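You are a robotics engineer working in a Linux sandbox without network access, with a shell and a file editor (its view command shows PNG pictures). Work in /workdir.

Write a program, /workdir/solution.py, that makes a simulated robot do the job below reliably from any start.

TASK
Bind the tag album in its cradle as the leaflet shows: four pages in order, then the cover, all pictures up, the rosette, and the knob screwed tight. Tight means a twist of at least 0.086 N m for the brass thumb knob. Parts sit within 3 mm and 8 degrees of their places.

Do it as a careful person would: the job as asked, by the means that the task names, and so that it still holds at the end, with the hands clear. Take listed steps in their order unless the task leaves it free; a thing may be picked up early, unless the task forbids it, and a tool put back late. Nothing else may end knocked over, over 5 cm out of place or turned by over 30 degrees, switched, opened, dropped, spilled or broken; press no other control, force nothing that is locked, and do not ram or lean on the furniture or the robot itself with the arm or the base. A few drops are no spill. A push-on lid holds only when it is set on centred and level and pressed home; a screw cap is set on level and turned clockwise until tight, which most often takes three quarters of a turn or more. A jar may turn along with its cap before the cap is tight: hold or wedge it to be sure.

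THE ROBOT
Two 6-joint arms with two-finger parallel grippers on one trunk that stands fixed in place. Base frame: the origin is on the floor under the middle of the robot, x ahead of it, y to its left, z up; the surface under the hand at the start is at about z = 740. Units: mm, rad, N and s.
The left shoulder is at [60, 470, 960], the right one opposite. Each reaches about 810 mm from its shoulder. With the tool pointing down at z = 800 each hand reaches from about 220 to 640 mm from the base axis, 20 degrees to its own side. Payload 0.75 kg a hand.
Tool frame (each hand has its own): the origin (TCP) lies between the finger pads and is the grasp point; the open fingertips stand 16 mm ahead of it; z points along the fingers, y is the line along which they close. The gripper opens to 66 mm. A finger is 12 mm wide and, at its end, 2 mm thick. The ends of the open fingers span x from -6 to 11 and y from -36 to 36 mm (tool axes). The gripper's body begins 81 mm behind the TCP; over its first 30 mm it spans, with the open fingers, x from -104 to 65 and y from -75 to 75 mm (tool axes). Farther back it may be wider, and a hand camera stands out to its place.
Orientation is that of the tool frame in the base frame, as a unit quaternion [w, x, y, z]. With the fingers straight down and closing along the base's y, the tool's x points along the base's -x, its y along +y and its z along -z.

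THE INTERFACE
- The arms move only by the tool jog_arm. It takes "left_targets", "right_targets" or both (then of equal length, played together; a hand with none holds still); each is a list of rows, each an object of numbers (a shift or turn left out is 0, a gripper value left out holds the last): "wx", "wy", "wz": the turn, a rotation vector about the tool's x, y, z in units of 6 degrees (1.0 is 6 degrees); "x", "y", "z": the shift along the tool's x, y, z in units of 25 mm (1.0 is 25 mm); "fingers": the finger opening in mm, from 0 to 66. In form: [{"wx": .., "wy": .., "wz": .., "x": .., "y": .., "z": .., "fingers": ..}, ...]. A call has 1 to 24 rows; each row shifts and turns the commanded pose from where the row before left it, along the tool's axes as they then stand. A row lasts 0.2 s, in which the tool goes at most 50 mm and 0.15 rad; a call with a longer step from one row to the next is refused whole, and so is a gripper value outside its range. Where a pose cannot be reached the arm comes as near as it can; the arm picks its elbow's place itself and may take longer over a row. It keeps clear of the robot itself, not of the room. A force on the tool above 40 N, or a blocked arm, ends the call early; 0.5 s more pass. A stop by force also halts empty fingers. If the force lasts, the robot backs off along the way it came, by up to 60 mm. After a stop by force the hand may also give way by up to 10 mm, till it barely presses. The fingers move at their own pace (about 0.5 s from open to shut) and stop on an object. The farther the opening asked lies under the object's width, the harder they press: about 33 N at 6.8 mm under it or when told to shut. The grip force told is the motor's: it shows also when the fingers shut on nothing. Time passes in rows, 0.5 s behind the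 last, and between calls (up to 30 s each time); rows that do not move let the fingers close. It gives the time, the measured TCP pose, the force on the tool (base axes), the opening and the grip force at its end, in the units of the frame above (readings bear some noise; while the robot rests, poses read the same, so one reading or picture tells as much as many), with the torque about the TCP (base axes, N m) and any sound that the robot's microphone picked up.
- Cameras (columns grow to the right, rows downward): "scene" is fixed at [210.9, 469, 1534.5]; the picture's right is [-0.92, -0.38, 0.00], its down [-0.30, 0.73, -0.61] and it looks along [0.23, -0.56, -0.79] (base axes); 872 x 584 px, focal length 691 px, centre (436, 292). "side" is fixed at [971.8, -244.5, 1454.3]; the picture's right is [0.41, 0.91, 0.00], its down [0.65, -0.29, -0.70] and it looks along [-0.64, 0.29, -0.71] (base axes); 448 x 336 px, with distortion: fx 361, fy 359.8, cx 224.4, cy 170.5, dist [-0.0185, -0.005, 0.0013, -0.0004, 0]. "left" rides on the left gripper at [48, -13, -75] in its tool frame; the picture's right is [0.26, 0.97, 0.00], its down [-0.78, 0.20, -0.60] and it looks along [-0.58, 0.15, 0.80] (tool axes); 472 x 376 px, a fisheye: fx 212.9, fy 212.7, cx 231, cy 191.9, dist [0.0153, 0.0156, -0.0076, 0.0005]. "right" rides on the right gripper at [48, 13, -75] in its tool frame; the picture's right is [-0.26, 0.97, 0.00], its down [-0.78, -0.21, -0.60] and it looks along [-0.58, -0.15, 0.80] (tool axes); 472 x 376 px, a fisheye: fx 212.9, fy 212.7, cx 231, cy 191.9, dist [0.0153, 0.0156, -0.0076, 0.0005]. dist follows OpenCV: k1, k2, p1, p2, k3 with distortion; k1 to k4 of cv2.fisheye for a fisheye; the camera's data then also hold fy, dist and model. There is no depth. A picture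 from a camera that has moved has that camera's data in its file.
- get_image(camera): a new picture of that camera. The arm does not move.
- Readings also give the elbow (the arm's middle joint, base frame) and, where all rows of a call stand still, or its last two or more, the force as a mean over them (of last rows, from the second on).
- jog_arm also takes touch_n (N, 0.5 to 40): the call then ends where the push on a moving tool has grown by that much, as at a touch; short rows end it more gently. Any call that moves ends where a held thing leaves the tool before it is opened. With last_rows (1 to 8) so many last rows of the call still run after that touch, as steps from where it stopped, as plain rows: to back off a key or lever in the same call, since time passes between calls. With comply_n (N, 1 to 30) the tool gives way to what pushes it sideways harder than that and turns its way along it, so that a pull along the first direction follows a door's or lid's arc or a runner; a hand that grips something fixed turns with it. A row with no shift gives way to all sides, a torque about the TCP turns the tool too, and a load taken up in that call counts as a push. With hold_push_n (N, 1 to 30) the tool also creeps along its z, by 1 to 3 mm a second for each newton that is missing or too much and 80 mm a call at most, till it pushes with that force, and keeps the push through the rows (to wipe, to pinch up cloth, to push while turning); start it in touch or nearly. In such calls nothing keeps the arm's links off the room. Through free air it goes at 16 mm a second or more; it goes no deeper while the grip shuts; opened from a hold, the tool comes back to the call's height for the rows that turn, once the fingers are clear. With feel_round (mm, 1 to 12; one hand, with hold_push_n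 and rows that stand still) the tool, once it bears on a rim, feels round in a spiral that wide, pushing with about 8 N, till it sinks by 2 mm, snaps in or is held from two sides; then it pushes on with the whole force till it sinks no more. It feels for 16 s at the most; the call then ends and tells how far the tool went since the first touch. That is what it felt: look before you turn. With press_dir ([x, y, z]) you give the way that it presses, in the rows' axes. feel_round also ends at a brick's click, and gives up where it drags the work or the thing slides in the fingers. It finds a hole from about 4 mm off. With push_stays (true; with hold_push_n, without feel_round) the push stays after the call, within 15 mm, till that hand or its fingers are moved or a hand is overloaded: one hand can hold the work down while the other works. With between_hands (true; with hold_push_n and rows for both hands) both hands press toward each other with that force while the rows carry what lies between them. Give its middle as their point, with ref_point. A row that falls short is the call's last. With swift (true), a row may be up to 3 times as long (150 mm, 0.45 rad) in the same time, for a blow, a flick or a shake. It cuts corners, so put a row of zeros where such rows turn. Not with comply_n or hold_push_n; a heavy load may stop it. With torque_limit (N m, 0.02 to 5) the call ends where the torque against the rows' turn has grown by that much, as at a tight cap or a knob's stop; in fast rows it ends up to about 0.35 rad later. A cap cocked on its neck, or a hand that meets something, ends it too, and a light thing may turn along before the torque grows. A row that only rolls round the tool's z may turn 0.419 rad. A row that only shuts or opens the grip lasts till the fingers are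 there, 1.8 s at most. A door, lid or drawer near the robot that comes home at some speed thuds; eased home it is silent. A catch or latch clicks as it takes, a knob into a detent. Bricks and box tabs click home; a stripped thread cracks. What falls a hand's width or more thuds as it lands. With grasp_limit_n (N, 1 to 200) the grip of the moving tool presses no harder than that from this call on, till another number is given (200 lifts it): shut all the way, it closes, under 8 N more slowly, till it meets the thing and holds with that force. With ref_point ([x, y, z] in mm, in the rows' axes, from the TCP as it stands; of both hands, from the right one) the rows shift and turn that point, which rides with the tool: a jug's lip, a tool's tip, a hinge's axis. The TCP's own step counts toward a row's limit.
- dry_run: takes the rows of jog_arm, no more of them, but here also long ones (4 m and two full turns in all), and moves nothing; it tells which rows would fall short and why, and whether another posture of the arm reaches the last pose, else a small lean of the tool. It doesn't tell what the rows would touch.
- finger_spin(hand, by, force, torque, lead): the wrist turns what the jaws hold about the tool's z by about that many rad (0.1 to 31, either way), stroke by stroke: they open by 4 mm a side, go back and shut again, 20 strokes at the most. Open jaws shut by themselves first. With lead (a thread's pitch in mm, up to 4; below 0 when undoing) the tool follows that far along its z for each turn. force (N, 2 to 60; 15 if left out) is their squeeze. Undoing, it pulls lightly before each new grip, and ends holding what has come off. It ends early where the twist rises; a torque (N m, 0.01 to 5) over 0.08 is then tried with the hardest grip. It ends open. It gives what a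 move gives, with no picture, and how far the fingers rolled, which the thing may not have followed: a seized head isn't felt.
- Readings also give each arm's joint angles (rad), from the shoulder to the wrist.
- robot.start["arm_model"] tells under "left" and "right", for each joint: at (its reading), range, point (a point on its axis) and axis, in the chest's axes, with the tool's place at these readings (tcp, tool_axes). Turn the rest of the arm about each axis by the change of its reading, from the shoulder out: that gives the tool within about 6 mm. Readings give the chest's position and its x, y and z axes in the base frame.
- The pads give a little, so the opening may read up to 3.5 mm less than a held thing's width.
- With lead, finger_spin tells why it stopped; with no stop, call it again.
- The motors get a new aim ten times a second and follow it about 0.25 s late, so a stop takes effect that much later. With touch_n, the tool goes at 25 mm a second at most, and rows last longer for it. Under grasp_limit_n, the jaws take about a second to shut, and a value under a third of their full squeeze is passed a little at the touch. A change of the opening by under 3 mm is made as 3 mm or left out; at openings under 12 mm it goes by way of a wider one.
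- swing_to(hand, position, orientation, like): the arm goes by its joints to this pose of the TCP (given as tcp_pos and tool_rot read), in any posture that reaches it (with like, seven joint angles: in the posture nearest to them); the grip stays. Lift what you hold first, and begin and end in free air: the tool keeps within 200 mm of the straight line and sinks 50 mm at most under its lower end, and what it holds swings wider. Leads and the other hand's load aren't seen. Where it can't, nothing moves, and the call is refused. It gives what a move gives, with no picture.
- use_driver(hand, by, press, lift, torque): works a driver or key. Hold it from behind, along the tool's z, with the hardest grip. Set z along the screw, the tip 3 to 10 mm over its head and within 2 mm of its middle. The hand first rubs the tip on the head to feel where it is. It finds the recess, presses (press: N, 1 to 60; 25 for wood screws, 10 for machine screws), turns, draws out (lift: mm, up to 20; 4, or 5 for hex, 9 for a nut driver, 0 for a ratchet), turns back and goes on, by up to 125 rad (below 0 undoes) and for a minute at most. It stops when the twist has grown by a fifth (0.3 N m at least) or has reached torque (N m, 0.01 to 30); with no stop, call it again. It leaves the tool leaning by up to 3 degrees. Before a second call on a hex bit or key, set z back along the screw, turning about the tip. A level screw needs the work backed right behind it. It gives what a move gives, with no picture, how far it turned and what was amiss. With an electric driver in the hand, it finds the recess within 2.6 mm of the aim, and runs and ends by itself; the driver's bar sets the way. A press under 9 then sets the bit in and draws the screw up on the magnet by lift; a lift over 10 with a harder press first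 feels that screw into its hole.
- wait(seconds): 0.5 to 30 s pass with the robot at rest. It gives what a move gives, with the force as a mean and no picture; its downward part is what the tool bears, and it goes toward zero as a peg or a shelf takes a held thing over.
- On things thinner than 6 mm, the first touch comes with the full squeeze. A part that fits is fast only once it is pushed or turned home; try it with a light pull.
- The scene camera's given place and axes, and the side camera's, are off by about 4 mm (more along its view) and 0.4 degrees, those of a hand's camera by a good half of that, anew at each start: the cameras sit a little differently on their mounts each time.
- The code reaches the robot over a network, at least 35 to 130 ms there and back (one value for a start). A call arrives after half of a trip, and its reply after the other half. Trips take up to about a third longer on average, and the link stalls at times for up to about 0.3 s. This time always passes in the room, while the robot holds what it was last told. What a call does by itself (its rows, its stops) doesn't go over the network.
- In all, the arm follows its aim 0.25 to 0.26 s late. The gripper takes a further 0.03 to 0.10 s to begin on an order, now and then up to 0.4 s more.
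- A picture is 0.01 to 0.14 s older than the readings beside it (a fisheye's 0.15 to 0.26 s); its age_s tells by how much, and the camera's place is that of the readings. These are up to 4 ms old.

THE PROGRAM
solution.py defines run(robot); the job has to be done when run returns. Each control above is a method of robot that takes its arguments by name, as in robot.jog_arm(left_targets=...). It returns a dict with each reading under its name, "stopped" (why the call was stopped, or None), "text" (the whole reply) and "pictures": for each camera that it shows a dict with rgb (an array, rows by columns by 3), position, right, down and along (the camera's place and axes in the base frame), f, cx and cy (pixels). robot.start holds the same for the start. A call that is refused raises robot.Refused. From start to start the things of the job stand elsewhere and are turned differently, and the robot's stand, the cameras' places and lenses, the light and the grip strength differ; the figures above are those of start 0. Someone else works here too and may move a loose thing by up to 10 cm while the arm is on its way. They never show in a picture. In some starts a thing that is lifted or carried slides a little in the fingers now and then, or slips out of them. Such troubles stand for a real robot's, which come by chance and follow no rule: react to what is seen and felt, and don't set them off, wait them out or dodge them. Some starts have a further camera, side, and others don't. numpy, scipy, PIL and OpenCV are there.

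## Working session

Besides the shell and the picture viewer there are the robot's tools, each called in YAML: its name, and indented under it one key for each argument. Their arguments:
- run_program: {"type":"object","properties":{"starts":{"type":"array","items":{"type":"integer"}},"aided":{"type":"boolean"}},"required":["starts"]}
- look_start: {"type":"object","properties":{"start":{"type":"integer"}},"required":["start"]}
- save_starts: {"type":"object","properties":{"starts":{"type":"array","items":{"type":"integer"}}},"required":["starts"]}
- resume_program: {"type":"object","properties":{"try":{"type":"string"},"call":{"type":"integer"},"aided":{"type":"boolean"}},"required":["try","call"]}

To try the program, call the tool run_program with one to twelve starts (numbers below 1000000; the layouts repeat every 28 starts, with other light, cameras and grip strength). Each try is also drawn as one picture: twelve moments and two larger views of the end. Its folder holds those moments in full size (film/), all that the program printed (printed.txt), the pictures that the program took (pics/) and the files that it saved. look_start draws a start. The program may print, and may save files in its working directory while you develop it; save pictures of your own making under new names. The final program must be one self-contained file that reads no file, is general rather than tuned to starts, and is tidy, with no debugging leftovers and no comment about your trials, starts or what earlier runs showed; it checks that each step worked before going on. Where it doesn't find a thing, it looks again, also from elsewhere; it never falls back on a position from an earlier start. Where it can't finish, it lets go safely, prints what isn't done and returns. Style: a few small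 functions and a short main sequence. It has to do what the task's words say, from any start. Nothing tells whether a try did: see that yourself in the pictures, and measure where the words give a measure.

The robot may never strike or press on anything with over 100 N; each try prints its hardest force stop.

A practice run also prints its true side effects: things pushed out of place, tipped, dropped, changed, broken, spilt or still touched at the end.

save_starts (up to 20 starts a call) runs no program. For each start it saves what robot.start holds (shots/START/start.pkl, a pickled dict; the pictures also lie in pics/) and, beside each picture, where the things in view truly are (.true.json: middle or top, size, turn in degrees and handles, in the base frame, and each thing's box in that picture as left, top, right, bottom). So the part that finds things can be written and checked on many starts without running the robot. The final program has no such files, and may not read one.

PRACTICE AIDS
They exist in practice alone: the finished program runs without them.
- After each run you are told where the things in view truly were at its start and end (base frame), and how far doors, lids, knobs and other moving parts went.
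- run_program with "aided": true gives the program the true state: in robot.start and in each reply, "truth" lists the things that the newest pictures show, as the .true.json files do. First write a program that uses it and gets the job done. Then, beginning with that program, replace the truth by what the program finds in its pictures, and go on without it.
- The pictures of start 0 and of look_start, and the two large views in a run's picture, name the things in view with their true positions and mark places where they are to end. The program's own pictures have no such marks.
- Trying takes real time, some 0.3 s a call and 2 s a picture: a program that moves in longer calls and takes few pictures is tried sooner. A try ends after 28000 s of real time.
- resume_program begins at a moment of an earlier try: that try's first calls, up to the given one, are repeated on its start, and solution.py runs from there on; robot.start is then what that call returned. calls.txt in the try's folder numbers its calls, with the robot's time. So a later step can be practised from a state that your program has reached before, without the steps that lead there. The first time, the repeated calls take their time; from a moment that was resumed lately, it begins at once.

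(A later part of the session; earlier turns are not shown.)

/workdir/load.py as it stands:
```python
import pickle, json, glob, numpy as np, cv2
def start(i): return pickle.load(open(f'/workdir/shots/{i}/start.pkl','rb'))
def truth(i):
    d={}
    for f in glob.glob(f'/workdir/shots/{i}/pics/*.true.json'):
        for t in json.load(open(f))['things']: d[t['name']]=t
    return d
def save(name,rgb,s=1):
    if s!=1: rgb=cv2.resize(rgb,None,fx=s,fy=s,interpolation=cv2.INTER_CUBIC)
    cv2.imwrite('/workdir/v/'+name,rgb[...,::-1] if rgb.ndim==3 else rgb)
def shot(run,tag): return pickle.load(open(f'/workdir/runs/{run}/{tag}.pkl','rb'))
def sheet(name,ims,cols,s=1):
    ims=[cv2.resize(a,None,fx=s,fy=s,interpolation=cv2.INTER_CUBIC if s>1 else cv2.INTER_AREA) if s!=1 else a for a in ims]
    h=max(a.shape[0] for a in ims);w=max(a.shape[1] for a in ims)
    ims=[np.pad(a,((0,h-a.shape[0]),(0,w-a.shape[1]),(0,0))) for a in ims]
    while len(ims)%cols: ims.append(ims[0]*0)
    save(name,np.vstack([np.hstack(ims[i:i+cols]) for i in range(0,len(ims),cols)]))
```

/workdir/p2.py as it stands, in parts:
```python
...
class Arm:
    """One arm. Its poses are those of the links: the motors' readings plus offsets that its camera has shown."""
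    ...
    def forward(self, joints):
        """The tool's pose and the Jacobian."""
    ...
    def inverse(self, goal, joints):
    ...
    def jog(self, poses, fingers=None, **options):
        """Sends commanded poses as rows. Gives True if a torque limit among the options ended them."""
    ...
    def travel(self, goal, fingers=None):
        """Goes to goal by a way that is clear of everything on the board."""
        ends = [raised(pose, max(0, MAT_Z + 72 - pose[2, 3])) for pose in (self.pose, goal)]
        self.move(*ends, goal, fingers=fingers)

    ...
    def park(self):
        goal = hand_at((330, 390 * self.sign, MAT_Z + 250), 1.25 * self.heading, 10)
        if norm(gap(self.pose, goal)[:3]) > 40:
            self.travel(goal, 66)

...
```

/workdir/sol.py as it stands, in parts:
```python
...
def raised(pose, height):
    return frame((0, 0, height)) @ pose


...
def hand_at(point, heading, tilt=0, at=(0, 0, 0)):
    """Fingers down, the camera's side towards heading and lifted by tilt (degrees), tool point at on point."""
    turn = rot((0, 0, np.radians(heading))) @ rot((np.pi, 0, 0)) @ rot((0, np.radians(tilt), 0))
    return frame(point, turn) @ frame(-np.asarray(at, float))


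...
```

```bash
cd /workdir; cat dbg.py build.py ms.py; ls runs | tail -20; cat runs/017_start5/log.txt | head -150
```

```text
import pickle, numpy as np, cv2
from numpy.linalg import inv
np.set_printoptions(precision=1,suppress=True,linewidth=250)
LOG=None; N=[0]; CALLS=[0]; S={}
def log(*a):
    global LOG
    if S.get('quiet'): return
    if LOG is None: LOG=open(S.get('log','log.txt'),'w')
    print(*[f'{x:.2f}' if isinstance(x,(float,np.floating)) else x for x in a],file=LOG,flush=True)
def six(p,ref=None):
    from scipy.spatial.transform import Rotation
    p=p if ref is None else inv(ref)@p; return np.r_[p[:3,3],np.degrees(Rotation.from_matrix(p[:3,:3]).as_rotvec())]
def mark(v,pose,part):
    if not hasattr(v,'n'): return
    if not hasattr(v,'im'):
        v.im=cv2.resize(v.lens['rgb'],None,fx=3,fy=3,interpolation=cv2.INTER_CUBIC)
    for p in v.pixels(pose,np.vstack([o[0] for o in part.outlines])): cv2.circle(v.im,tuple(np.int32((p+.5)*3*4)),5,(255,0,0),-1,shift=2)
    cv2.imwrite(f'm{v.n:03d}.jpg',v.im[...,::-1])
def tru(robot,*names):
    if 'truth' not in robot.start: return
    r=robot.get_image(camera='scene'); log('        T',*[(t['name'][6:15],t['centre'],t['yaw'],t['tilt']) for t in r['truth'] if any(n.split()[0] in t['name'] for n in names)])
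def checkpoint(robot,name,**k):
    d={n:([{a:b for a,b in x.__dict__.items() if a not in('robot','reply')} for x in v] if n=='arms' else v) for n,v in k.items()}
    for a in d['arms']:
        if a.get('grain') is not None: a['grain']=dict(a['grain'].__dict__)
    pickle.dump(d,open(f'cp_{name.split()[0]}.pkl','wb')); log('checkpoint',name,'call',CALLS[0])
def instrument(g):
    Arm=g['Arm']; look=Arm.look
    def look2(s):
        v=look(s); N[0]+=1; v.n=N[0]
        pickle.dump(dict(pic=v.lens,pose=v.pose,tool=s.pose,opening=s.opening,side=s.side,board=s.board),open(f'v{v.n:03d}.pkl','wb')); return v
    Arm.look=look2
class Counting:
    def __init__(s,r): s._r=r
    def __getattr__(s,n):
        f=getattr(s._r,n)
        if n in('jog_arm','get_image','wait'):
            def g(*a,**k):
                CALLS[0]+=1; r=f(*a,**k)
                if r.get('stopped') and 'torque grew' not in r['stopped']: log('!! STOP',r['stopped'][:120])
                for l in r['text'].split('\n'):
                    if any(w in l for w in('sound','heard','thud','crack','click')): log('!! SOUND',l[:120])
                return r
            return g
        return f
def restore(g,robot,run,name):
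    d=pickle.load(open(f'/workdir/runs/{run}/cp_{name}.pkl','rb')); arms=[]
    for x in d['arms']:
        a=g['Arm'].__new__(g['Arm']); a.__dict__.update(x); a.robot=robot; a.reply=robot.start
        if x.get('grain') is not None: a.grain=g['Grain'].__new__(g['Grain']); a.grain.__dict__.update(x['grain'])
        arms.append(a)
    d['arms']=arms; return d
import sys,re
s=open('p1.py').read()+open('p2.py').read()
if sys.argv[1:2]==['final']:
    s=''.join(l for l in s.splitlines(True) if not l.rstrip().endswith('#D'))
    open('solution.py','w').write(s)
else:
    s=s.replace("import cv2\n","import sys; sys.path.insert(0,'/workdir')\nfrom dbg import log,six,mark,tru,checkpoint,instrument,Counting,restore\nimport cv2\n",1)
    open('sol.py','w').write(s)
    s+="\ninstrument(globals())\n"
    if len(sys.argv)>1: s+=open(sys.argv[1]).read()
    s+="\n_run=run\ndef run(robot): _run(Counting(robot))\n"
    open('solution.py','w').write(s)
import sys,glob,cv2,numpy as np
from load import sheet
run=sys.argv[1]; ns=eval(sys.argv[2]); box=eval(sys.argv[3]) if len(sys.argv)>3 else (300,50,1100,1050); s=float(sys.argv[4]) if len(sys.argv)>4 else .5; cols=int(sys.argv[5]) if len(sys.argv)>5 else 4
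ims=[]
for n in ns:
    a=cv2.imread(f'runs/{run}/m{n:03d}.jpg')
    if a is None:
        import pickle
        a=cv2.resize(pickle.load(open(f'runs/{run}/v{n:03d}.pkl','rb'))['pic']['rgb'][...,::-1],None,fx=3,fy=3,interpolation=cv2.INTER_CUBIC)
    a=np.ascontiguousarray(a[box[1]:box[3],box[0]:box[2],::-1]); cv2.putText(a,str(n),(10,int(25/s)),0,.8/s,(255,0,255),int(2/s)); ims.append(a)
sheet('a.png',ims,min(cols,len(ims)),s)
004_start9
005_start13
005_start7
006_start7
007_start10
007_start7
008_start10
008_start7
009_start10
009_start7
010_start10
010_start13
011_start13
012_start13
013_start13
014_start13
015_start13
016_start5
017_start11
017_start5
left mount 0.91 [ 1.7 -1.1  3.   0.   0.   0. ]
right mount 0.82 [-1.5 -1.3  2.5  0.   0.  -0. ]
  find back cover scene 0.84 [ 52. -68.  12.   0.   0.   0.]
    measure back cover v1 first 0.98 best 0.98 colour 0.85 [ 1.2 -0.7  4.9  1.   0.8  1.7]
    measure back cover v2 first 0.93 best 0.93 colour 0.85 [-0.5 -0.5 -0.3  0.3 -0.2 -0.2]
    grain v1 tiles 204 miss 0.05 [ 0.1 -0.1 -0.2  0.5 -0.2 -0.2]
    grain v1 tiles 203 miss 0.03 [-0.  0. -0. -0.  0. -0.]
right offsets [ 20.7  22.8 -35.9 -26.   18.   18.2] last [-0.3 -0.3 -0.2 -0.  -1.  -0.2]
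    grain v3 tiles 191 miss 0.04 [ 0.5  0.1 -0.1  0.   0.  -0.1]
    grain v4 tiles 202 miss 0.03 [-0.3  0.2  0.1  0.1  0.   0.1]
    sink [ 0.8  1.7 24.4] [ 1.7  0.6 15.5] [-0.  -1.2  4.6] [ 0.9 -0.1  0.6] aim -4.59
    grain v5 tiles 144 miss 0.03 [ 0.2 -0.9 -0.   0.3  1.1  1.3]
  slid [  96.3 -119.    -0.2    0.1    0.1    0.2] hand [ 0.8 -0.8  0.6 -1.7 -0.3  0.5] [20.2, -0.9, -2.7] 53.10
        T ('back cove', [533.0, -96.0, 775.0], -90.0, 0) ('project b', [503.0, -97.0, 762.0], -90.0, 0)
    grain v6 tiles 151 miss 0.03 [ 0.1 -0.2  0.3 -0.1  0.   0.1]
  slid [ 72.3 -90.2  -0.2   0.1   0.1   0.3] hand [ 0.  -0.1  0.2 -0.1  0.1  0.1] [17.0, -0.6, -2.1] 53.10
        T ('back cove', [509.0, -67.0, 774.0], -90.0, 0) ('project b', [480.0, -68.0, 762.0], -90.0, 0)
    grain v7 tiles 147 miss 0.03 [-0.  -0.4  0.3 -0.1  0.2  0.3]
  slid [ 54.6 -67.2  -0.3   0.1   0.2   0.3] hand [ 0.1 -0.1  0.6 -0.4  0.1  0.1] [11.0, -8.4, 10.7] 53.10
        T ('back cove', [492.0, -44.0, 774.0], -90.0, 0) ('project b', [462.0, -45.0, 762.0], -90.0, 0)
    grain v8 tiles 142 miss 0.03 [ 0.1 -1.1  0.9  0.5 -0.1  0.5]
  slid [ 19.3 -27.3  -0.3   0.2   0.1   0.7] hand [ 0.6 -0.1  1.6 -0.2 -0.5  0.4] [2.2, -9.0, 6.6] 53.40
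        T ('back cove', [457.0, -4.0, 774.0], -89.0, 0) ('project b', [428.0, -5.0, 762.0], -89.0, 0)
    grain v9 tiles 140 miss 0.03 [-0.1 -0.2  0.2  0.4  0.4  0.5]
  slid [ 0.9 -3.2 -0.5  0.2  0.2  0.8] hand [ 0.2 -0.1  0.5 -0.6 -0.4  0.2] [-3.4, -17.0, 8.5] 53.40
        T ('back cove', [440.0, 20.0, 774.0], -89.0, 0) ('project b', [410.0, 19.0, 762.0], -89.0, 0)
    grain v10 tiles 142 miss 0.04 [-0.2 -0.2  0.4  0.2  0.4  0.5]
  slid [-0.1 -1.  -0.4  0.1  0.2  0.9] hand [ 0.1 -0.1  0.6 -0.6 -0.2  0.2] [-3.5, -16.9, 8.3] 53.80
        T ('back cove', [439.0, 22.0, 774.0], -89.0, 0) ('project b', [410.0, 21.0, 762.0], -89.0, 0)
  find back cover scene 0.82 [-2.  0. 12.  0.  0.  0.]
    measure back cover v11 first 0.80 best 0.82 colour 0.84 [ 0.3  1.4  5.5  0.4  0.9 -1.1]
    measure back cover v12 first 0.77 best 0.81 colour 0.72 [ 0.9  3.  -1.2 -1.9  1.  -0.1]
    grain v11 tiles 170 miss 0.13 [-0.1  0.2  0.  -2.   1.  -0.1]
    grain v11 tiles 167 miss 0.11 [-0.  0.  0. -0.  0.  0.]
left offsets [ 15.8 -14.9  39.5 -46.6 -22.6 -57.9] last [ 2.4  2.6 -1.1 -2.   1.9 -0.1]
    measure back cover v13 first 0.90 best 0.90 colour 0.81 [ 0.6 -0.8  1.4  0.6  0.6  0.3]
    measure back cover v14 first 0.90 best 0.90 colour 0.77 [ 0.3 -0.2 -0.1  0.6 -0.2  0.2]
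    grain v13 tiles 179 miss 0.08 [-0.1 -0.3  0.1  1.  -0.2  0.1]
    grain v13 tiles 183 miss 0.04 [ 0. -0.  0. -0.  0. -0.]
right offsets [ 18.7  26.7 -39.7 -25.8  16.5  26.8] last [-1.6  0.2 -0.3 -0.7 -0.7  0.4]
===== pink page 71.50
checkpoint pink page call 62
  find pink page scene 0.80 [ -94. -192.   12.    0.    0.    0.]
    measure pink page v15 first 1.00 best 1.00 colour 0.83 [ 1.1 -0.5  1.6  0.4  0.2  0.9]
    crowding [3.  4.5]
    measure pink page v16 first 1.00 best 1.00 colour 0.85 [ 0.4 -0.2 -0.9 -0.  -0.  -0. ]
    sink [-0.2 -1.   1.3] [ 0.   0.1 -0.2] aim 0.14
    at [ 0.3 -0.2 -0.2] depth -5.25
    grip 53.10 15.40 [0.4 0.1 0.5]
    measure pink page v17 first 1.00 best 1.00 colour 0.82 [ 0.4 -0.8  0.  -0.1 -0.4 -0.2]
    grain v18 tiles 144 miss 0.04 [-0.3 -0.2 -0.2 -0.  -0.1 -0.1]
    measure pink page v18 first 0.98 best 0.98 colour 0.80 [-0.3 -0.2 -0.3  0.1 -0.2 -0. ]
    mouth [-1.5 -1.  56.3] [-2.6  0.6  0.7]
    grain v19 tiles 169 miss 0.04 [ 0.1  0.3  0.3  0.1 -0.   0. ]
    measure pink page v19 first 0.98 best 0.98 colour 0.81 [-0.  0. -0. -0. -0.  0.]
    mouth [-0.1  1.8 45.7] [-2.6 -0.1 -0. ]
    sink [ 0.7 -1.9  8. ] [-0.1  1.2  8.3] [0.9 2.2 8. ] [0.  1.7 4.9] [ 0.  -1.7  3.2] [-0.4 -0.7  0.2] aim -1.60
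    grain v20 tiles 163 miss 0.04 [ 0.2 -0.1 -0.2 -0.  -0.   0. ]
    measure pink page v20 first 0.98 best 0.98 colour 0.79 [ 0.  -0.   0.1  2.8  0.1 -0. ]
    mouth [-0.3 -0.7 37.1] [-0.4  0.4 -0.3]
    sink [-0.1 -0.8 13.7] [ 1.2  2.6 12.8] aim 6.43
    grain v21 tiles 213 miss 0.05 [-0.2 -0.1  0.5  0.  -0.2 -0.1]
    measure pink page v21 first 0.96 best 0.96 colour 0.80 [  1.7   2.7  12.2   4.6 -21.1   1.1]
  seated [  1.7   2.7  12.2   4.6 -21.1   1.1] hole [ 0.2  2.6 15.5]
        T ('ag page', [438.0, 27.0, 778.0], -87.0, 23)
    pressed [-1.  -1.2 -1.6] [15.9, 20.3, 0.6]
    grain v22 tiles 221 miss 0.03 [ 0.3  0.5 -0.3  0.   0.3  0.1]
    measure pink page v22 first 0.91 best 0.91 colour 0.81 [ 0.1  2.4  0.   1.8  0.1 -0.5]
  seated [ 0.1  2.4  0.   1.8  0.1 -0.5] hole [0.5 2.4 1.4]
        T ('ag page', [436.0, 26.0, 766.0], -90.0, 2)
===== green page 71.50
checkpoint green page call 111
  find green page scene 0.72 [ 74. 190.  12.   0.   0.   0.]
    measure green page v23 first 1.00 best 1.00 colour 0.71 [ 0.7  0.8 -0.8 -0.1 -0.  -0.4]
    crowding [3.  4.5]
    measure green page v24 first 1.00 best 1.00 colour 0.72 [-0.8  0.8  0.2  0.  -0.1  0. ]
    sink [-0.3 -0.2 -0.5] aim 0.00
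    at [-1.1  0.3 -3.1] depth -3.96
    grip 53.10 16.00 [-2.1  0.6 -3.6]
    measure green page v25 first 0.99 best 0.99 colour 0.67 [-2.1 -0.3  1.2  0.1  1.3  0.1]
    grain v26 tiles 130 miss 0.09 [-0.2  0.9 -0.   0.1 -0.1  0.2]
    measure green page v26 first 0.97 best 0.97 colour 0.66 [ 0.  -0.  -0.3  0.   0.2  0. ]
    mouth [ 0.2  3.8 60.9] [-2.8 -0.4 -0.1]
    grain v27 tiles 163 miss 0.08 [ 0.  -0.1  0.2 -0.  -0.   0.1]
    measure green page v27 first 0.95 best 0.95 colour 0.66 [-0.   0.   0.1  0.1 -0.2 -0. ]
    mouth [ 0.5 -1.6 46.8] [-3.4 -0.  -0.1]
    sink [0.5 0.1 9.3] [-0.8  0.1  7.7] [ 0.7 -0.9  6.6] [ 1.  -1.   6.1] [1.2 0.9 3. ] [0.5 0.4 2. ] [ 0.1 -0.2  0.4] aim -1.96
    grain v28 tiles 158 miss 0.08 [-0.2  0.3 -0.2  0.  -0.  -0. ]
    measure green page v28 first 0.99 best 0.99 colour 0.65 [ 0.  -0.1  0.2  8.7  0.5  0.2]
    mouth [-0.1 -0.5 42.3] [5.6 0.6 0.4]
    grain v29 tiles 156 miss 0.09 [-0.1 -0.3  0.1 -0.  -0.  -0.1]
    measure green page v29 first 0.98 best 0.98 colour 0.65 [ 0.  -0.  -0.   0.3 -0.1  0. ]
    mouth [-2.9  1.3 52.6] [6.8 1.3 0.4]
    grain v30 tiles 144 miss 0.11 [ 0.4  1.1 -0.4  0.2 -0.2  0.4]
    measure green page v30 first 0.98 best 0.98 colour 0.66 [-0.  -0.1  0.   0.2 -0.2 -0.1]
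    mouth [-0.5 -0.2 46.9] [-2.7 -0.  -0.7]
    sink [-0.3  0.6  9.9] [ 0.5  0.1 10.7] [ 1.3 -0.8 11.2] [-0.4 -1.   8.9] [ 0.2 -0.4  8.2] aim 1.74
    grain v31 tiles 162 miss 0.10 [0.1 0.5 0.1 0.  0.1 0. ]
    measure green page v31 first 0.97 best 0.97 colour 0.66 [ 0.   0.  -0.   0.2  0.1 -0. ]
    mouth [ 0.1 -0.8 42.9] [-2.9  0.1 -0.1]
    grain v32 tiles 168 miss 0.11 [-0.1 -0.6  0.1 -0.  -0.  -0. ]
    measure green page v32 first 0.97 best 0.97 colour 0.66 [ 0.   0.  -0.   0.8  0.   0. ]
    mouth [-0.8  2.4 59.5] [-1.4  1.   0.2]
    grain v33 tiles 163 miss 0.12 [-0.   0.5 -0.2  0.1 -0.   0.1]
    measure green page v33 first 0.99 best 0.99 colour 0.66 [-0.  -0.   0.   0.1 -0.   0. ]
    mouth [-0.2  0.4 45.4] [-2.7 -0.1 -0.1]
    sink [-0.3 -0.3  8.4] [-0.  -0.6  8. ] [ 0.5 -1.4  6.3] [-0.   0.3  4.5] [0.6 0.1 3.2] [ 0.7 -0.   1.3] [-1.   1.2 -2.4] aim -3.06
    grain v34 tiles 142 miss 0.12 [-0.2  0.1 -0.   0.  -0.   0. ]
    measure green page v34 first 1.00 best 1.00 colour 0.64 [ 0.  -0.2  0.4 11.8  0.2  0.3]
    mouth [-0.9  0.9 42.3] [9.3 0.1 0.1]
    grain v35 tiles 158 miss 0.12 [ 0.2 -0.3  0.2 -0.  -0.  -0.1]
    measure green page v35 first 0.97 best 0.97 colour 0.65 [-0.  -0.1 -0.   3.2 -0.1  0.5]
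    mouth [-3.3  1.7 55.9] [13.3  0.6  0.5]
    grain v36 tiles 111 miss 0.12 [ 0.2  2.2 -1.3  0.5 -0.   0.5]
    measure green page v36 first 0.99 best 0.99 colour 0.65 [-0.  -0.1  0.2  0.4  0.  -0.1]
    mouth [ 1.1 -2.2 47.8] [-3.1  0.2 -0.6]
    sink [-0.6  0.5  8.4] [-0.8 -0.   8.8] [ 1.  -0.1  8. ] [ 1.3 -0.2  7.9] [ 1.6 -1.   7.9] [ 0.2 -0.3  5.4] [-0.5 -0.3  3.5] [-0.4  0.5 -0.6] aim -3.19
    grain v37 tiles 137 miss 0.11 [-0.4  0.2 -0.2  0.   0.   0. ]
    measure green page v37 first 1.00 best 1.00 colour 0.64 [ 0.  -0.2  0.5 10.   0.4  0.1]
    mouth [ 0.1  0.1 42.7] [7.  0.7 0. ]
TROUBLE the green page does not go over the post
    sink [ 0.9 -1.1 15.2] [ 0.6 -0.3  9. ] [-0.1 -0.2  4.8] [-1.4 -0.  -0.4] aim -0.59
  find green page side 0.64 [ 70. 180.  12.  -0.   0.   0.]
    measure green page v38 first 1.00 best 1.00 colour 0.72 [-0.7  1.1 -2.  -0.1 -0.2  0.8]
    crowding [3.  4.5]
    measure green page v39 first 1.00 best 1.00 colour 0.72 [-1.1  0.6  0.2  0.1 -0.  -0. ]
    sink [ 1.2 -0.5  0.5] aim 0.00
    at [-0.6  0.2 -0.2] depth -2.80
    grip 53.10 15.90 [-1.9  0.3 -1.1]
    measure green page v40 first 0.96 best 0.96 colour 0.68 [-2.  -0.  -6.5  1.7 -0.1 -0.2]
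    grain v41 tiles 182 miss 0.10 [ 0.6 -3.8  1.6 -0.8  0.2 -0.8]
    measure green page v41 first 0.95 best 0.95 colour 0.68 [-0.2  0.  -0.5  0.   0.2  0. ]
    mouth [-0.7  2.4 62.5] [-2.3 -0.8  1.1]
    grain v42 tiles 178 miss 0.09 [-0.3  0.4 -0.   0.1 -0.   0. ]
    measure green page v42 first 0.97 best 0.97 colour 0.67 [-0.   0.   0.  -0.  -0.2 -0. ]
    mouth [ 1.6 -1.4 47.8] [-3.2 -0.4 -0. ]
    sink [-1.   0.7  9.4] [0.6 0.4 9.4] [-0.2 -0.2  6.9] [ 0.7 -0.4  5.9] [ 0.5 -0.1  4.1] [-1.2  0.6  0.9] aim 0.96
    grain v43 tiles 175 miss 0.10 [-0.1 -0.1  0.  -0.  -0.1 -0. ]
    measure green page v43 first 0.95 best 0.95 colour 0.68 [ 0.  -0.1 -0.5  9.2 -0.1  0. ]
    mouth [-0.7  0.8 42.4] [ 6.1  0.3 -0.3]
    grain v44 tiles 170 miss 0.09 [-0.  -0.   0.2 -0.   0.1 -0. ]
    measure green page v44 first 0.98 best 0.98 colour 0.68 [ 0.  -0.   0.1 -1.   0.1  0. ]
    mouth [-1.2  4.4 51.7] [ 6.   0.7 -0.4]
    grain v45 tiles 186 miss 0.12 [ 0.3  1.  -0.4  0.2 -0.2  0.3]
    measure green page v45 first 1.00 best 1.00 colour 0.68 [-0.  -0.  -0.   0.1 -0.1 -0. ]
    mouth [-0.5 -1.8 48.1] [-3.2  0.  -0.5]
    sink [ 0.4 -0.5 11.9] [ 0.7 -0.4 11.8] [ 0.6 -0.1 10.9] [ 0.1 -0.7 10.1] [-0.1 -0.8  8.7] [ 0.8 -0.   6. ] [0.6 0.7 4.4] [0.8 0.6 3.2] [ 0.   0.3 -0.1] aim -4.74
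    grain v46 tiles 176 miss 0.11 [0.1 0.2 0.2 0.  0.  0. ]
    measure green page v46 first 0.99 best 0.99 colour 0.68 [ 0.  -0.1 -0.7 10.9  0.1 -0. ]
    mouth [ 0.2  0.1 42.3] [ 8.  -0.  -0.2]
```

```bash
cd /workdir; cat runs/017_start11/log.txt; ls runs/017_start11 runs/017_start11/film; python3 ms.py 017_start5 "[10,11,12,14,21,22,27,28]" "(300,50,1100,1050)" 0.5 4
```

```text
left mount 0.80 [-0.3 -2.8  2.2 -0.   0.   0. ]
right mount 0.79 [ 5.1 -0.7  2.8  0.   0.  -0. ]
  find back cover scene 0.82 [56. 62. 12.  0.  0.  0.]
    measure back cover v1 first 0.95 best 0.95 colour 0.88 [-0.3 -1.  -0.5  0.6 -0.4 -0.2]
    measure back cover v2 first 0.97 best 0.97 colour 0.86 [ 0.9 -0.3 -0.2  0.2 -0.3 -0.1]
    grain v1 tiles 200 miss 0.03 [ 0.1 -0.   0.2  0.4 -0.4 -0. ]
    grain v1 tiles 199 miss 0.03 [ 0. -0. -0.  0.  0.  0.]
left offsets [  10.5   72.4 -141.6   -5.6   60.    56.4] last [-1.  -0.2 -0.2 -0.  -0.6 -0. ]
    grain v3 tiles 195 miss 0.02 [ 1.  -0.5 -0.  -0.  -0.1 -0.1]
    grain v4 tiles 192 miss 0.02 [-0.5 -0.5  0.2 -0.1  0.1 -0. ]
    sink [ 2.7 -1.1 23.5] aim 17.03
runs/017_start11:
calls.txt
film
film.png
log.txt
m001.jpg
m002.jpg
pics
printed.txt
solution.py
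v001.pkl
v002.pkl
v003.pkl
v004.pkl

runs/017_start11/film:
00_0s.png
01_0s.png
02_0s.png
03_7s.png
04_7s.png
05_12s.png
06_12s.png
07_18s.png
08_18s.png
09_26s.png
10_26s.png
11_29s.png[ WARN:0@0.013] global loadsave.cpp:275 findDecoder imread_('runs/017_start5/m010.jpg'): can't open/read file: check file path/integrity
```

View /workdir/v/a.png

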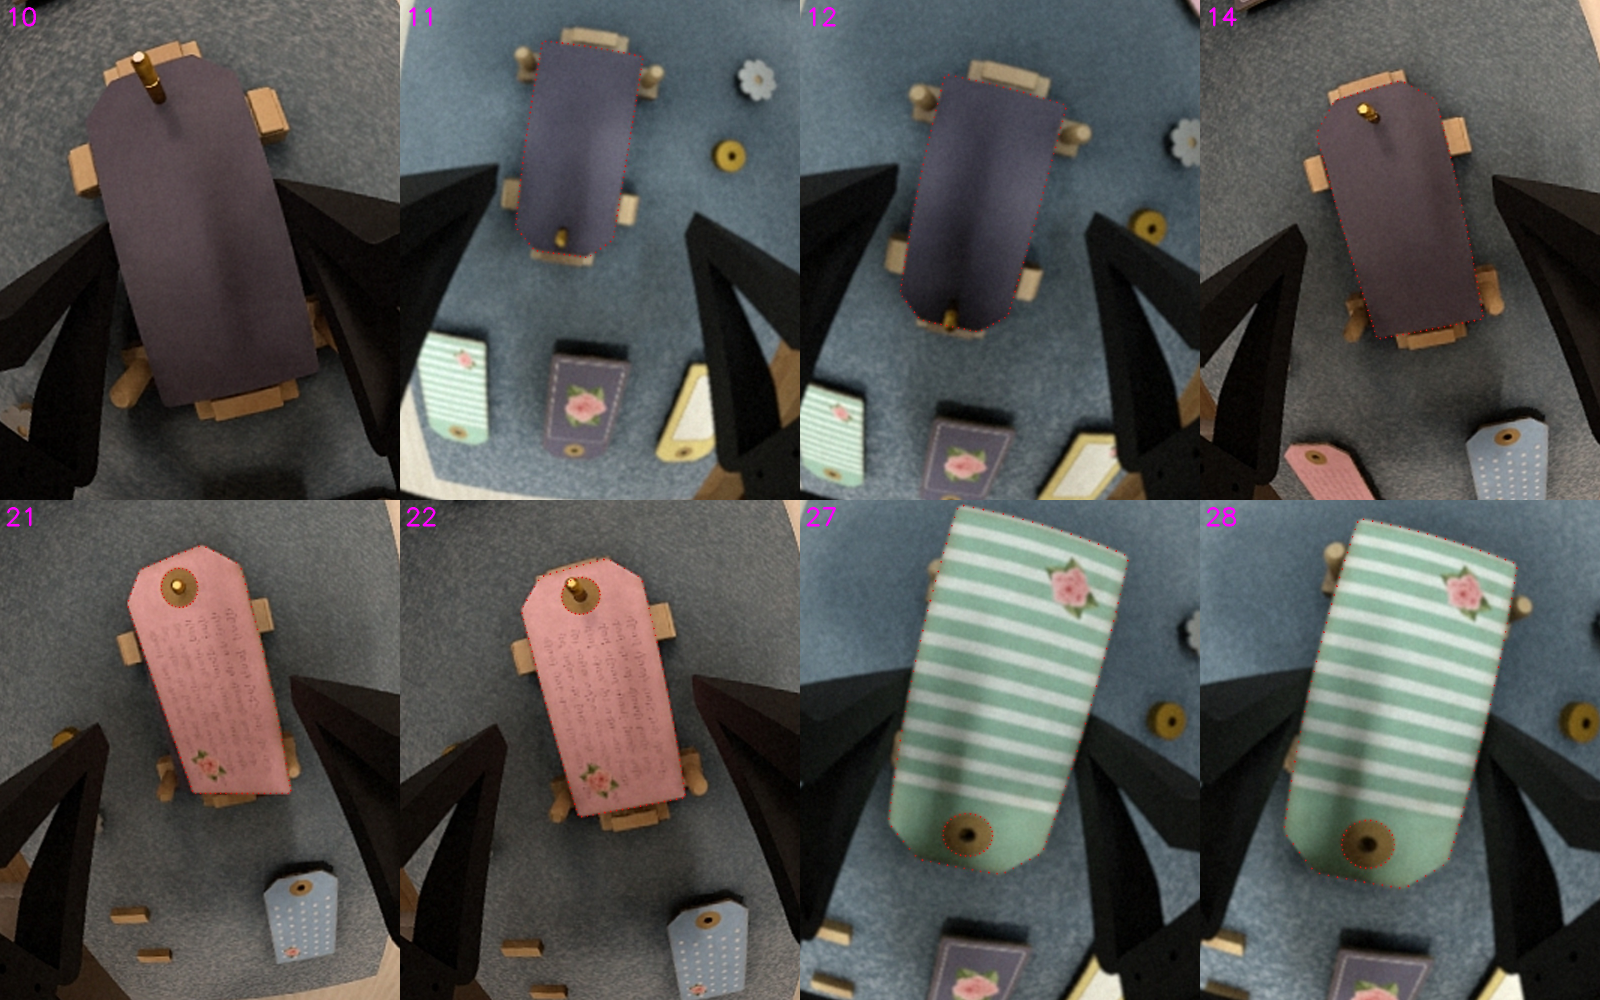

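```bash
cd /workdir; python3 ms.py 017_start5 "[2,4,5,9,14,22]" "(400,80,1000,880)" 0.85 3 2>/dev/null; grep -n "" runs/017_start5/calls.txt | sed -n 1,5p; cat runs/017_start11/calls.txt | tail -12 | cut -c1-300
```

```text
1:1 0.1 s get_image
2:2 4.1 s jog_arm
3:3 7.5 s jog_arm
4:4 11.3 s jog_arm
5:5 12.2 s jog_arm
8 14.5 s jog_arm
9 14.5 s get_image
10 17.0 s jog_arm
11 17.8 s jog_arm
12 17.9 s get_image
13 19.4 s jog_arm
14 20.1 s jog_arm
15 20.2 s get_image
16 21.9 s jog_arm
17 26.1 s jog_arm
18 27.5 s jog_arm
19 29.1 s jog_arm
```

View /workdir/v/a.png

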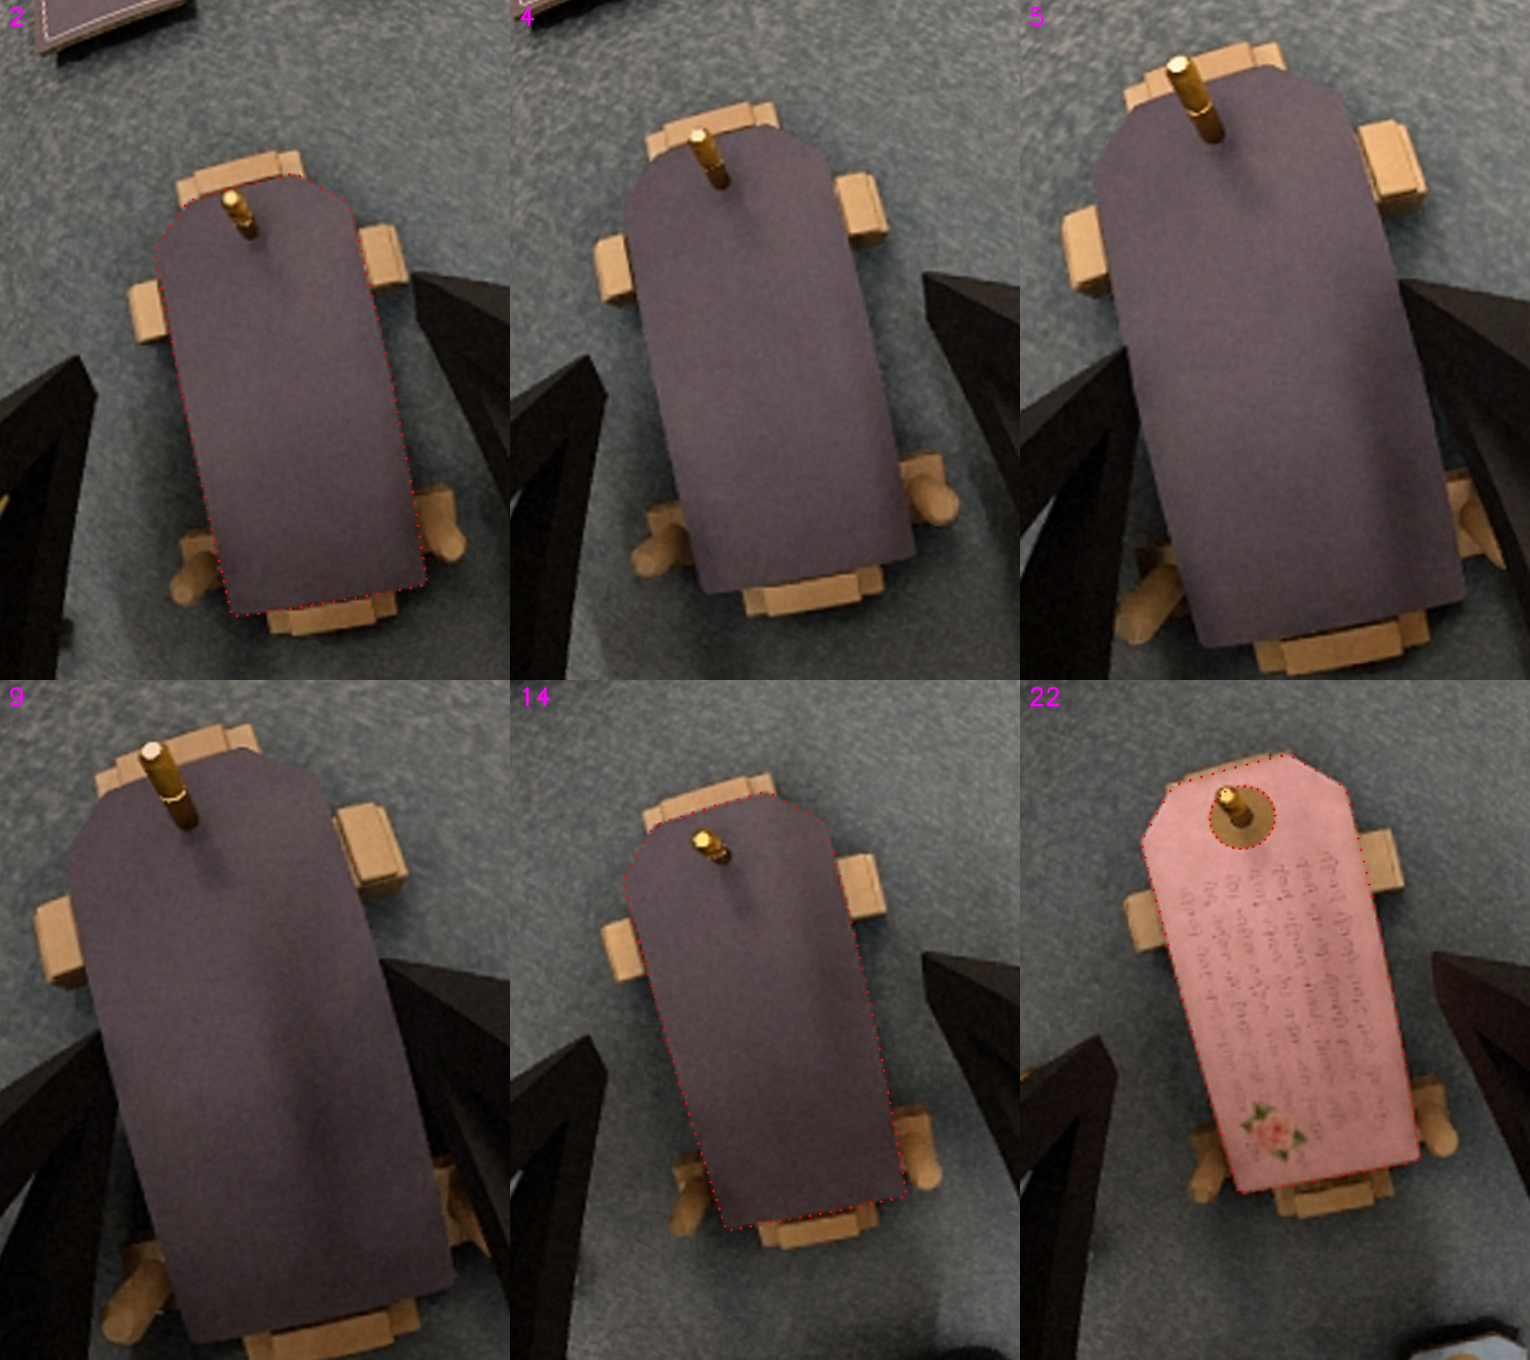

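```bash
cd /workdir; python3 ms.py 017_start5 "[11,12,20,21]" "(400,60,1000,860)" 0.65 4 2>/dev/null; python3 - <<'E'
import cv2,numpy as np
a=cv2.imread('/workdir/runs/017_start5/m011.jpg')[80:620,500:860]; b=cv2.imread('/workdir/runs/017_start5/m012.jpg')[150:790,460:900]
a=cv2.resize(a,(600,900)); b=cv2.resize(b,(619,900))
cv2.imwrite('/workdir/v/b.png',np.hstack([a,b]))
E
```

```text
(no output)
```

View /workdir/v/b.png

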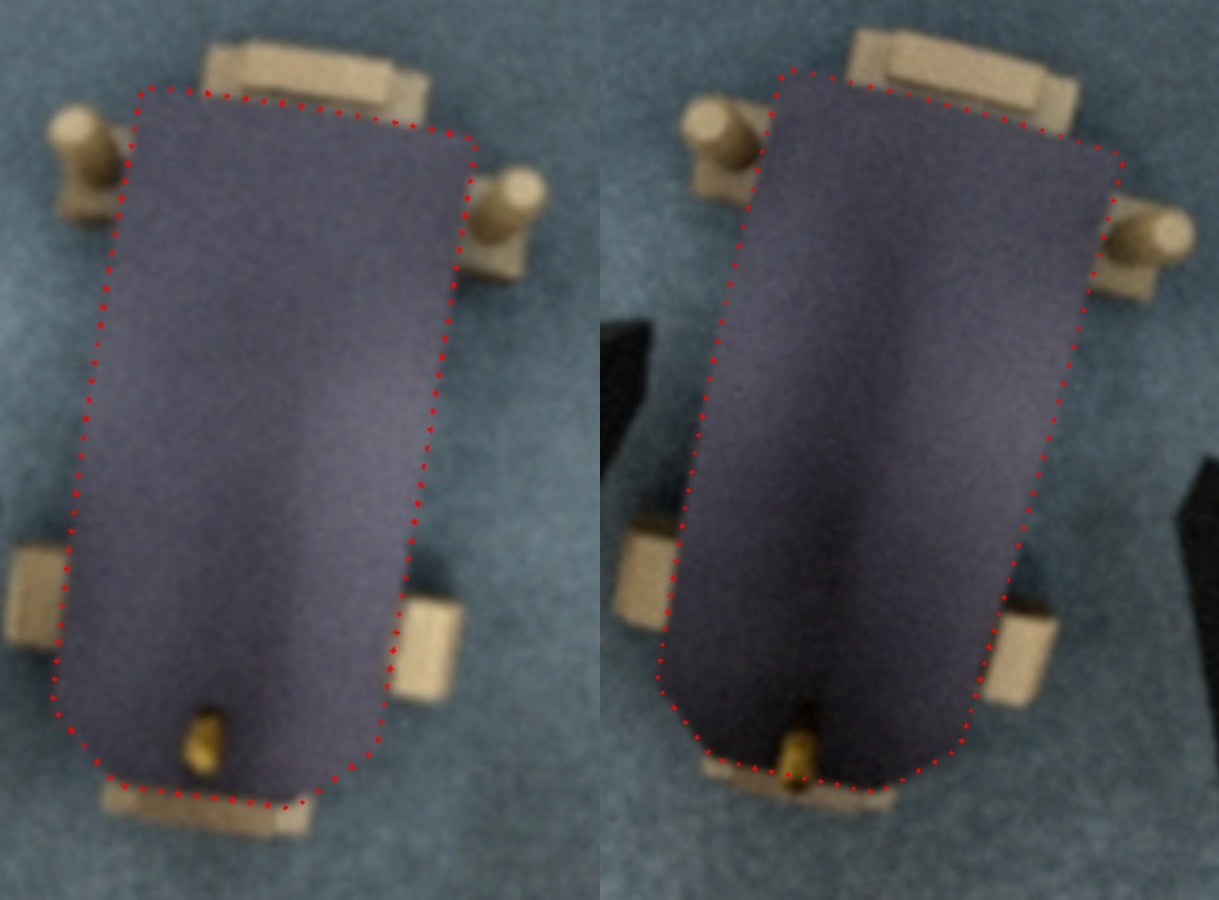

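```bash
cd /workdir; grep -n "def \|^class " core.py | head -60; sed -n '/^class Arm/,/^class /p' core.py | grep -n "" | sed -n '38,120p'; ls runs/010_start13 runs/009_start7 | head -30
```

```text
18:class Trouble(Exception):
24:def rot(vector):
28:def rotvec(matrix):
32:def frame(shift=(0, 0, 0), turn=(0, 0, 0)):
40:def apply(pose, points):
44:def gap(start, end):
49:def raised(pose, height):
53:def hand_at(point, heading, tilt=0, at=(0, 0, 0)):
59:def line(start, end, step):
68:class View:
71:    def __init__(self, picture, pose=None):
82:    def pixels(self, pose, points):
99:    def flatten(self, images, pose, box, size):
105:    def hide(self, pose, points):
111:    def shows(self, pose, points):
115:    def sample(image, pixels):
118:    def eye(self, pose):
122:def camera_pose(picture):
126:def contour(corners, step=3.0):
136:def find_edges(view, pose, outline, reach, by_hue=True):
168:def solve_pose(view, pose, points, seen, normals, prior, spread, slack):
170:    def misses(trial):
184:def fit_outlines(view, prior, outlines, spread=(10, 0.1), reach=8, dark=False):
194:def tag_outline(height=0.0):
198:def circle(radius, centre=(0, 0, 0), count=32):
204:def match_tag(view, channel, pose, reach, turn):
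219:def find_back(view, guess):
230:def finger_outlines(opening, length):
241:class Grain:
245:    def __init__(self, view, board):
256:    def match(self, view, board, reach):
278:    def locate(self, view, guess):
292:def level_board(view, board, other_view, other_board):
300:        def misses(x):
314:class Arm:
317:    def __init__(self, robot, side):
329:    def forward(self, joints):
340:    def inverse(self, goal, joints):
351:    def read(self, reply):
363:    def pose(self):
366:    def jog(self, poses, fingers=None, **options):
382:    def move(self, *goals, step=30, fingers=None, learn=True, **options):
395:    def settle(self, goal, tolerance=1.0, tries=5):
401:    def grip(self, opening, **options):
404:    def look(self):
412:    def learn_mount(self, view):
418:    def learn_offsets(self, seen, true):
38:    def read(self, reply):
39:        """Takes in a reply; the joint and pose readings are merged, as both are noisy."""
40:        self.reply = reply
41:        self.opening = reply[self.side + "_gripper_width"]
42:        joints = np.array(reply[self.side + "_joint angles"])[JOINTS]
43:        turn = Rotation.from_quat(np.roll(reply[self.side + "_tool_rot"], -1)).as_rotvec()
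44:        pose, slope = self.forward(joints)
45:        weight = 1 / np.repeat([0.12, 0.001], 3)
46:        slope, miss = slope * weight[:, None], gap(pose, frame(reply[self.side + "_tcp_pos"], turn)) * weight
47:        self.motors = joints + np.linalg.solve(slope.T @ slope + np.eye(6) / 0.0006 ** 2, slope.T @ miss)
48:
49:    @property
50:    def pose(self):
51:        return self.forward(self.motors + self.offset)[0]
52:
53:    def jog(self, poses, fingers=None, **options):
54:        """Sends commanded poses as rows."""
55:        rows = []
56:        for pose in poses:
57:            for part in line(self.command, pose, 48) if norm(gap(self.command, pose)[:3]) > 48 or norm(gap(self.command, pose)[3:]) > 0.145 else [pose]:
58:                step, self.command = inv(self.command) @ part, part
59:                values = np.r_[step[:3, 3] / 25, np.degrees(rotvec(step[:3, :3])) / 6]
60:                rows.append(dict(zip(("x", "y", "z", "wx", "wy", "wz"), values.tolist())))
61:        if fingers is not None:
62:            rows[0]["fingers"] = float(fingers)
63:        for first in range(0, len(rows), 24):
64:            self.read(self.robot.jog_arm(**{self.side + "_targets": rows[first:first + 24]}, **options))
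65:            if self.reply["stopped"]:
66:                self.command = self.forward(self.motors)[0]
67:                raise Trouble(self.reply["stopped"])
68:
69:    def move(self, *goals, step=30, fingers=None, learn=True, **options):
70:        """Moves along straight lines, aiming each joint beyond its goal by its friction and droop."""
71:        pose, joints, aims = self.pose, self.motors + self.offset, []
72:        begin = joints
73:        for goal in goals:
74:            for pose in line(pose, goal, step):
75:                before, joints = joints, self.inverse(pose, joints)
76:                self.way = np.where(abs(joints - before) > 0.0005, np.sign(joints - before), self.way)
77:                aims.append(joints - self.offset + self.droop + self.way * FRICTION)
78:        self.jog([self.forward(aim)[0] for aim in aims + aims[-1:]], fingers, **options)
79:        trust = 0.9 if norm(joints - begin) > 0.1 else 0.6
80:        self.droop += learn * trust * (joints - self.offset - self.motors)
81:
82:    def settle(self, goal, tolerance=1.0, tries=5):
83:        for _ in range(tries):
84:            self.move(goal, step=8)
85:            if norm(gap(self.pose, goal)[:3]) < tolerance:
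86:                return
87:
88:    def grip(self, opening, **options):
89:        self.jog([self.command] * 4, opening, **options)
90:
91:    def look(self):
92:        self.jog([self.command])
93:        picture = self.robot.get_image(camera=self.side)["pictures"][self.side]
94:        view = View(picture, self.pose @ self.mount)
95:        for points, _ in finger_outlines(self.opening, 80):
96:            view.hide(self.pose, points)
97:        return view
98:
99:    def learn_mount(self, view):
100:        """Corrects where the camera sits on the hand, by where it sees the fingertips."""
101:        tool, share = fit_outlines(view, self.pose, finger_outlines(self.opening, 22), (3, 0.001), 14)
102:        self.mount = inv(tool) @ view.pose
103:        return share
104:
105:    def learn_offsets(self, seen, true):
106:        """Corrects the joints' offsets so that a thing seen at one pose comes to lie at its true pose."""
107:        self.offset = self.inverse(true @ inv(seen) @ self.pose, self.motors + self.offset) - self.motors
runs/009_start7:
calls.txt
film
film.png
log.txt
m001.jpg
m002.jpg
m003.jpg
pics
printed.txt
solution.py
v001.pkl
v002.pkl
v003.pkl
v004.pkl

runs/010_start13:
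arms.pkl
calls.txt
film
film.png
log.txt
m001.jpg
m002.jpg
m003.jpg
m004.jpg
m005.jpg
m006.jpg
m007.jpg
m008.jpg
```

```bash
cd /workdir; cat > e_id.py <<'E'

def run(robot):
    import pickle
    arms = Arm(robot, "left"), Arm(robot, "right")
    rng = np.random.default_rng(1)
    out = {}
    for arm in arms: arm.park()
    for arm in arms:
        rec = out[arm.side] = []
        def go(q, tag, n=2):
            arm.jog([arm.forward(q)[0]] * n)
            rec.append((tag, q.copy(), arm.motors.copy(), arm.forward(arm.motors)[1], arm.reply[arm.side + '_force']))
        top = hand_at((435, 30, 870), arm.heading, 20)
        arm.travel(top, 53)
        for rep in range(2):
            q = arm.inverse(top, arm.motors)
            for z in list(range(0, -44, -2)):
                q = arm.inverse(raised(top, z), q); go(q, 'down')
            arm.jog([raised(top, 20)] * 3)
        q0 = q.copy()
        for j in range(3):
            amp = np.array([6, 26, 11, 8, 10, 8]) / 1000
            ph = rng.uniform(0, 6.28, 6); per = rng.uniform(14, 24, 6)
            for k in range(24):
                go(q0 + amp * np.sin(ph + 6.28 * k / per) + rng.normal(0, 0.0007, 6), 'sine')
        arm.park()
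    pickle.dump(out, open('id.pkl', 'wb'))
E
python3 build.py e_id.py
```

```text
(no output)
```

run_program:
  starts: [10,17,13]

```text
start 10: the program ran to its end; ended at 255 s after 242 calls; force stops 0; side effects: none; picture: runs/018_start10/film.png
truly, at the start (base frame, mm): pink tag page middle [339.0, -155.0, 759.0], turned -90.0 degrees; green tag page middle [514.0, 225.0, 759.0], turned -90.0 degrees; blue tag page middle [474.0, -155.0, 759.0], turned -90.0 degrees; yellow tag page middle [314.0, 225.0, 759.0], turned -90.0 degrees; album front cover middle [414.0, 225.0, 759.0], turned -90.0 degrees; rosette washer middle [344.0, -25.0, 759.0], turned -90.0 degrees; brass thumb knob middle [331.0, 20.0, 753.0], turned 150.0 degrees; album back cover middle [444.0, 35.0, 774.0], turned -90.0 degrees; album project board middle [414.0, 35.0, 762.0], turned -90.0 degrees
truly, at the end (base frame, mm): pink tag page middle [339.0, -155.0, 759.0], turned -90.0 degrees; green tag page middle [514.0, 225.0, 759.0], turned -90.0 degrees; blue tag page middle [474.0, -155.0, 759.0], turned -90.0 degrees; yellow tag page middle [314.0, 225.0, 759.0], turned -90.0 degrees; album front cover middle [414.0, 225.0, 759.0], turned -90.0 degrees; rosette washer middle [344.0, -25.0, 759.0], turned -90.0 degrees; brass thumb knob middle [331.0, 20.0, 753.0], turned 150.0 degrees; album back cover middle [444.0, 35.0, 774.0], turned -90.0 degrees; album project board middle [414.0, 35.0, 762.0], turned -90.0 degrees

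start 17: the program ran to its end; ended at 254 s after 242 calls; force stops 0; side effects: none; picture: runs/018_start17/film.png
truly, at the start (base frame, mm): pink tag page middle [339.0, -155.0, 759.0], turned -90.0 degrees; green tag page middle [514.0, 225.0, 759.0], turned -90.0 degrees; blue tag page middle [474.0, -155.0, 759.0], turned -90.0 degrees; yellow tag page middle [314.0, 225.0, 759.0], turned -90.0 degrees; album front cover middle [414.0, 225.0, 759.0], turned -90.0 degrees; rosette washer middle [344.0, -25.0, 759.0], turned -90.0 degrees; brass thumb knob middle [387.0, 54.0, 753.0], turned 45.0 degrees; album back cover middle [444.0, 35.0, 774.0], turned -90.0 degrees; album project board middle [414.0, 35.0, 762.0], turned -90.0 degrees; album leaflet middle [737.0, -47.0, 873.0], turned -107.0 degrees
truly, at the end (base frame, mm): pink tag page middle [339.0, -155.0, 759.0], turned -90.0 degrees; green tag page middle [514.0, 225.0, 759.0], turned -90.0 degrees; blue tag page middle [474.0, -155.0, 759.0], turned -90.0 degrees; yellow tag page middle [314.0, 225.0, 759.0], turned -90.0 degrees; album front cover middle [414.0, 225.0, 759.0], turned -90.0 degrees; rosette washer middle [344.0, -25.0, 759.0], turned -90.0 degrees; brass thumb knob middle [387.0, 54.0, 753.0], turned 45.0 degrees; album back cover middle [444.0, 35.0, 774.0], turned -90.0 degrees; album project board middle [414.0, 35.0, 762.0], turned -90.0 degrees

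start 13: the program ran to its end; ended at 255 s after 242 calls; force stops 0; side effects: none; picture: runs/018_start13/film.png
truly, at the start (base frame, mm): pink tag page middle [339.0, -205.0, 759.0], turned -90.0 degrees; green tag page middle [514.0, 175.0, 759.0], turned -90.0 degrees; blue tag page middle [474.0, -205.0, 759.0], turned -90.0 degrees; yellow tag page middle [314.0, 175.0, 759.0], turned -90.0 degrees; album front cover middle [414.0, 175.0, 759.0], turned -90.0 degrees; rosette washer middle [344.0, -75.0, 759.0], turned -90.0 degrees; brass thumb knob middle [425.0, 79.0, 753.0], turned 99.0 degrees; album back cover middle [444.0, -15.0, 774.0], turned -90.0 degrees; album project board middle [414.0, -15.0, 762.0], turned -90.0 degrees
truly, at the end (base frame, mm): pink tag page middle [339.0, -205.0, 759.0], turned -90.0 degrees; green tag page middle [514.0, 175.0, 759.0], turned -90.0 degrees; blue tag page middle [474.0, -205.0, 759.0], turned -90.0 degrees; yellow tag page middle [314.0, 175.0, 759.0], turned -90.0 degrees; album front cover middle [414.0, 175.0, 759.0], turned -90.0 degrees; rosette washer middle [344.0, -75.0, 759.0], turned -90.0 degrees; brass thumb knob middle [425.0, 79.0, 753.0], turned 99.0 degrees
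```

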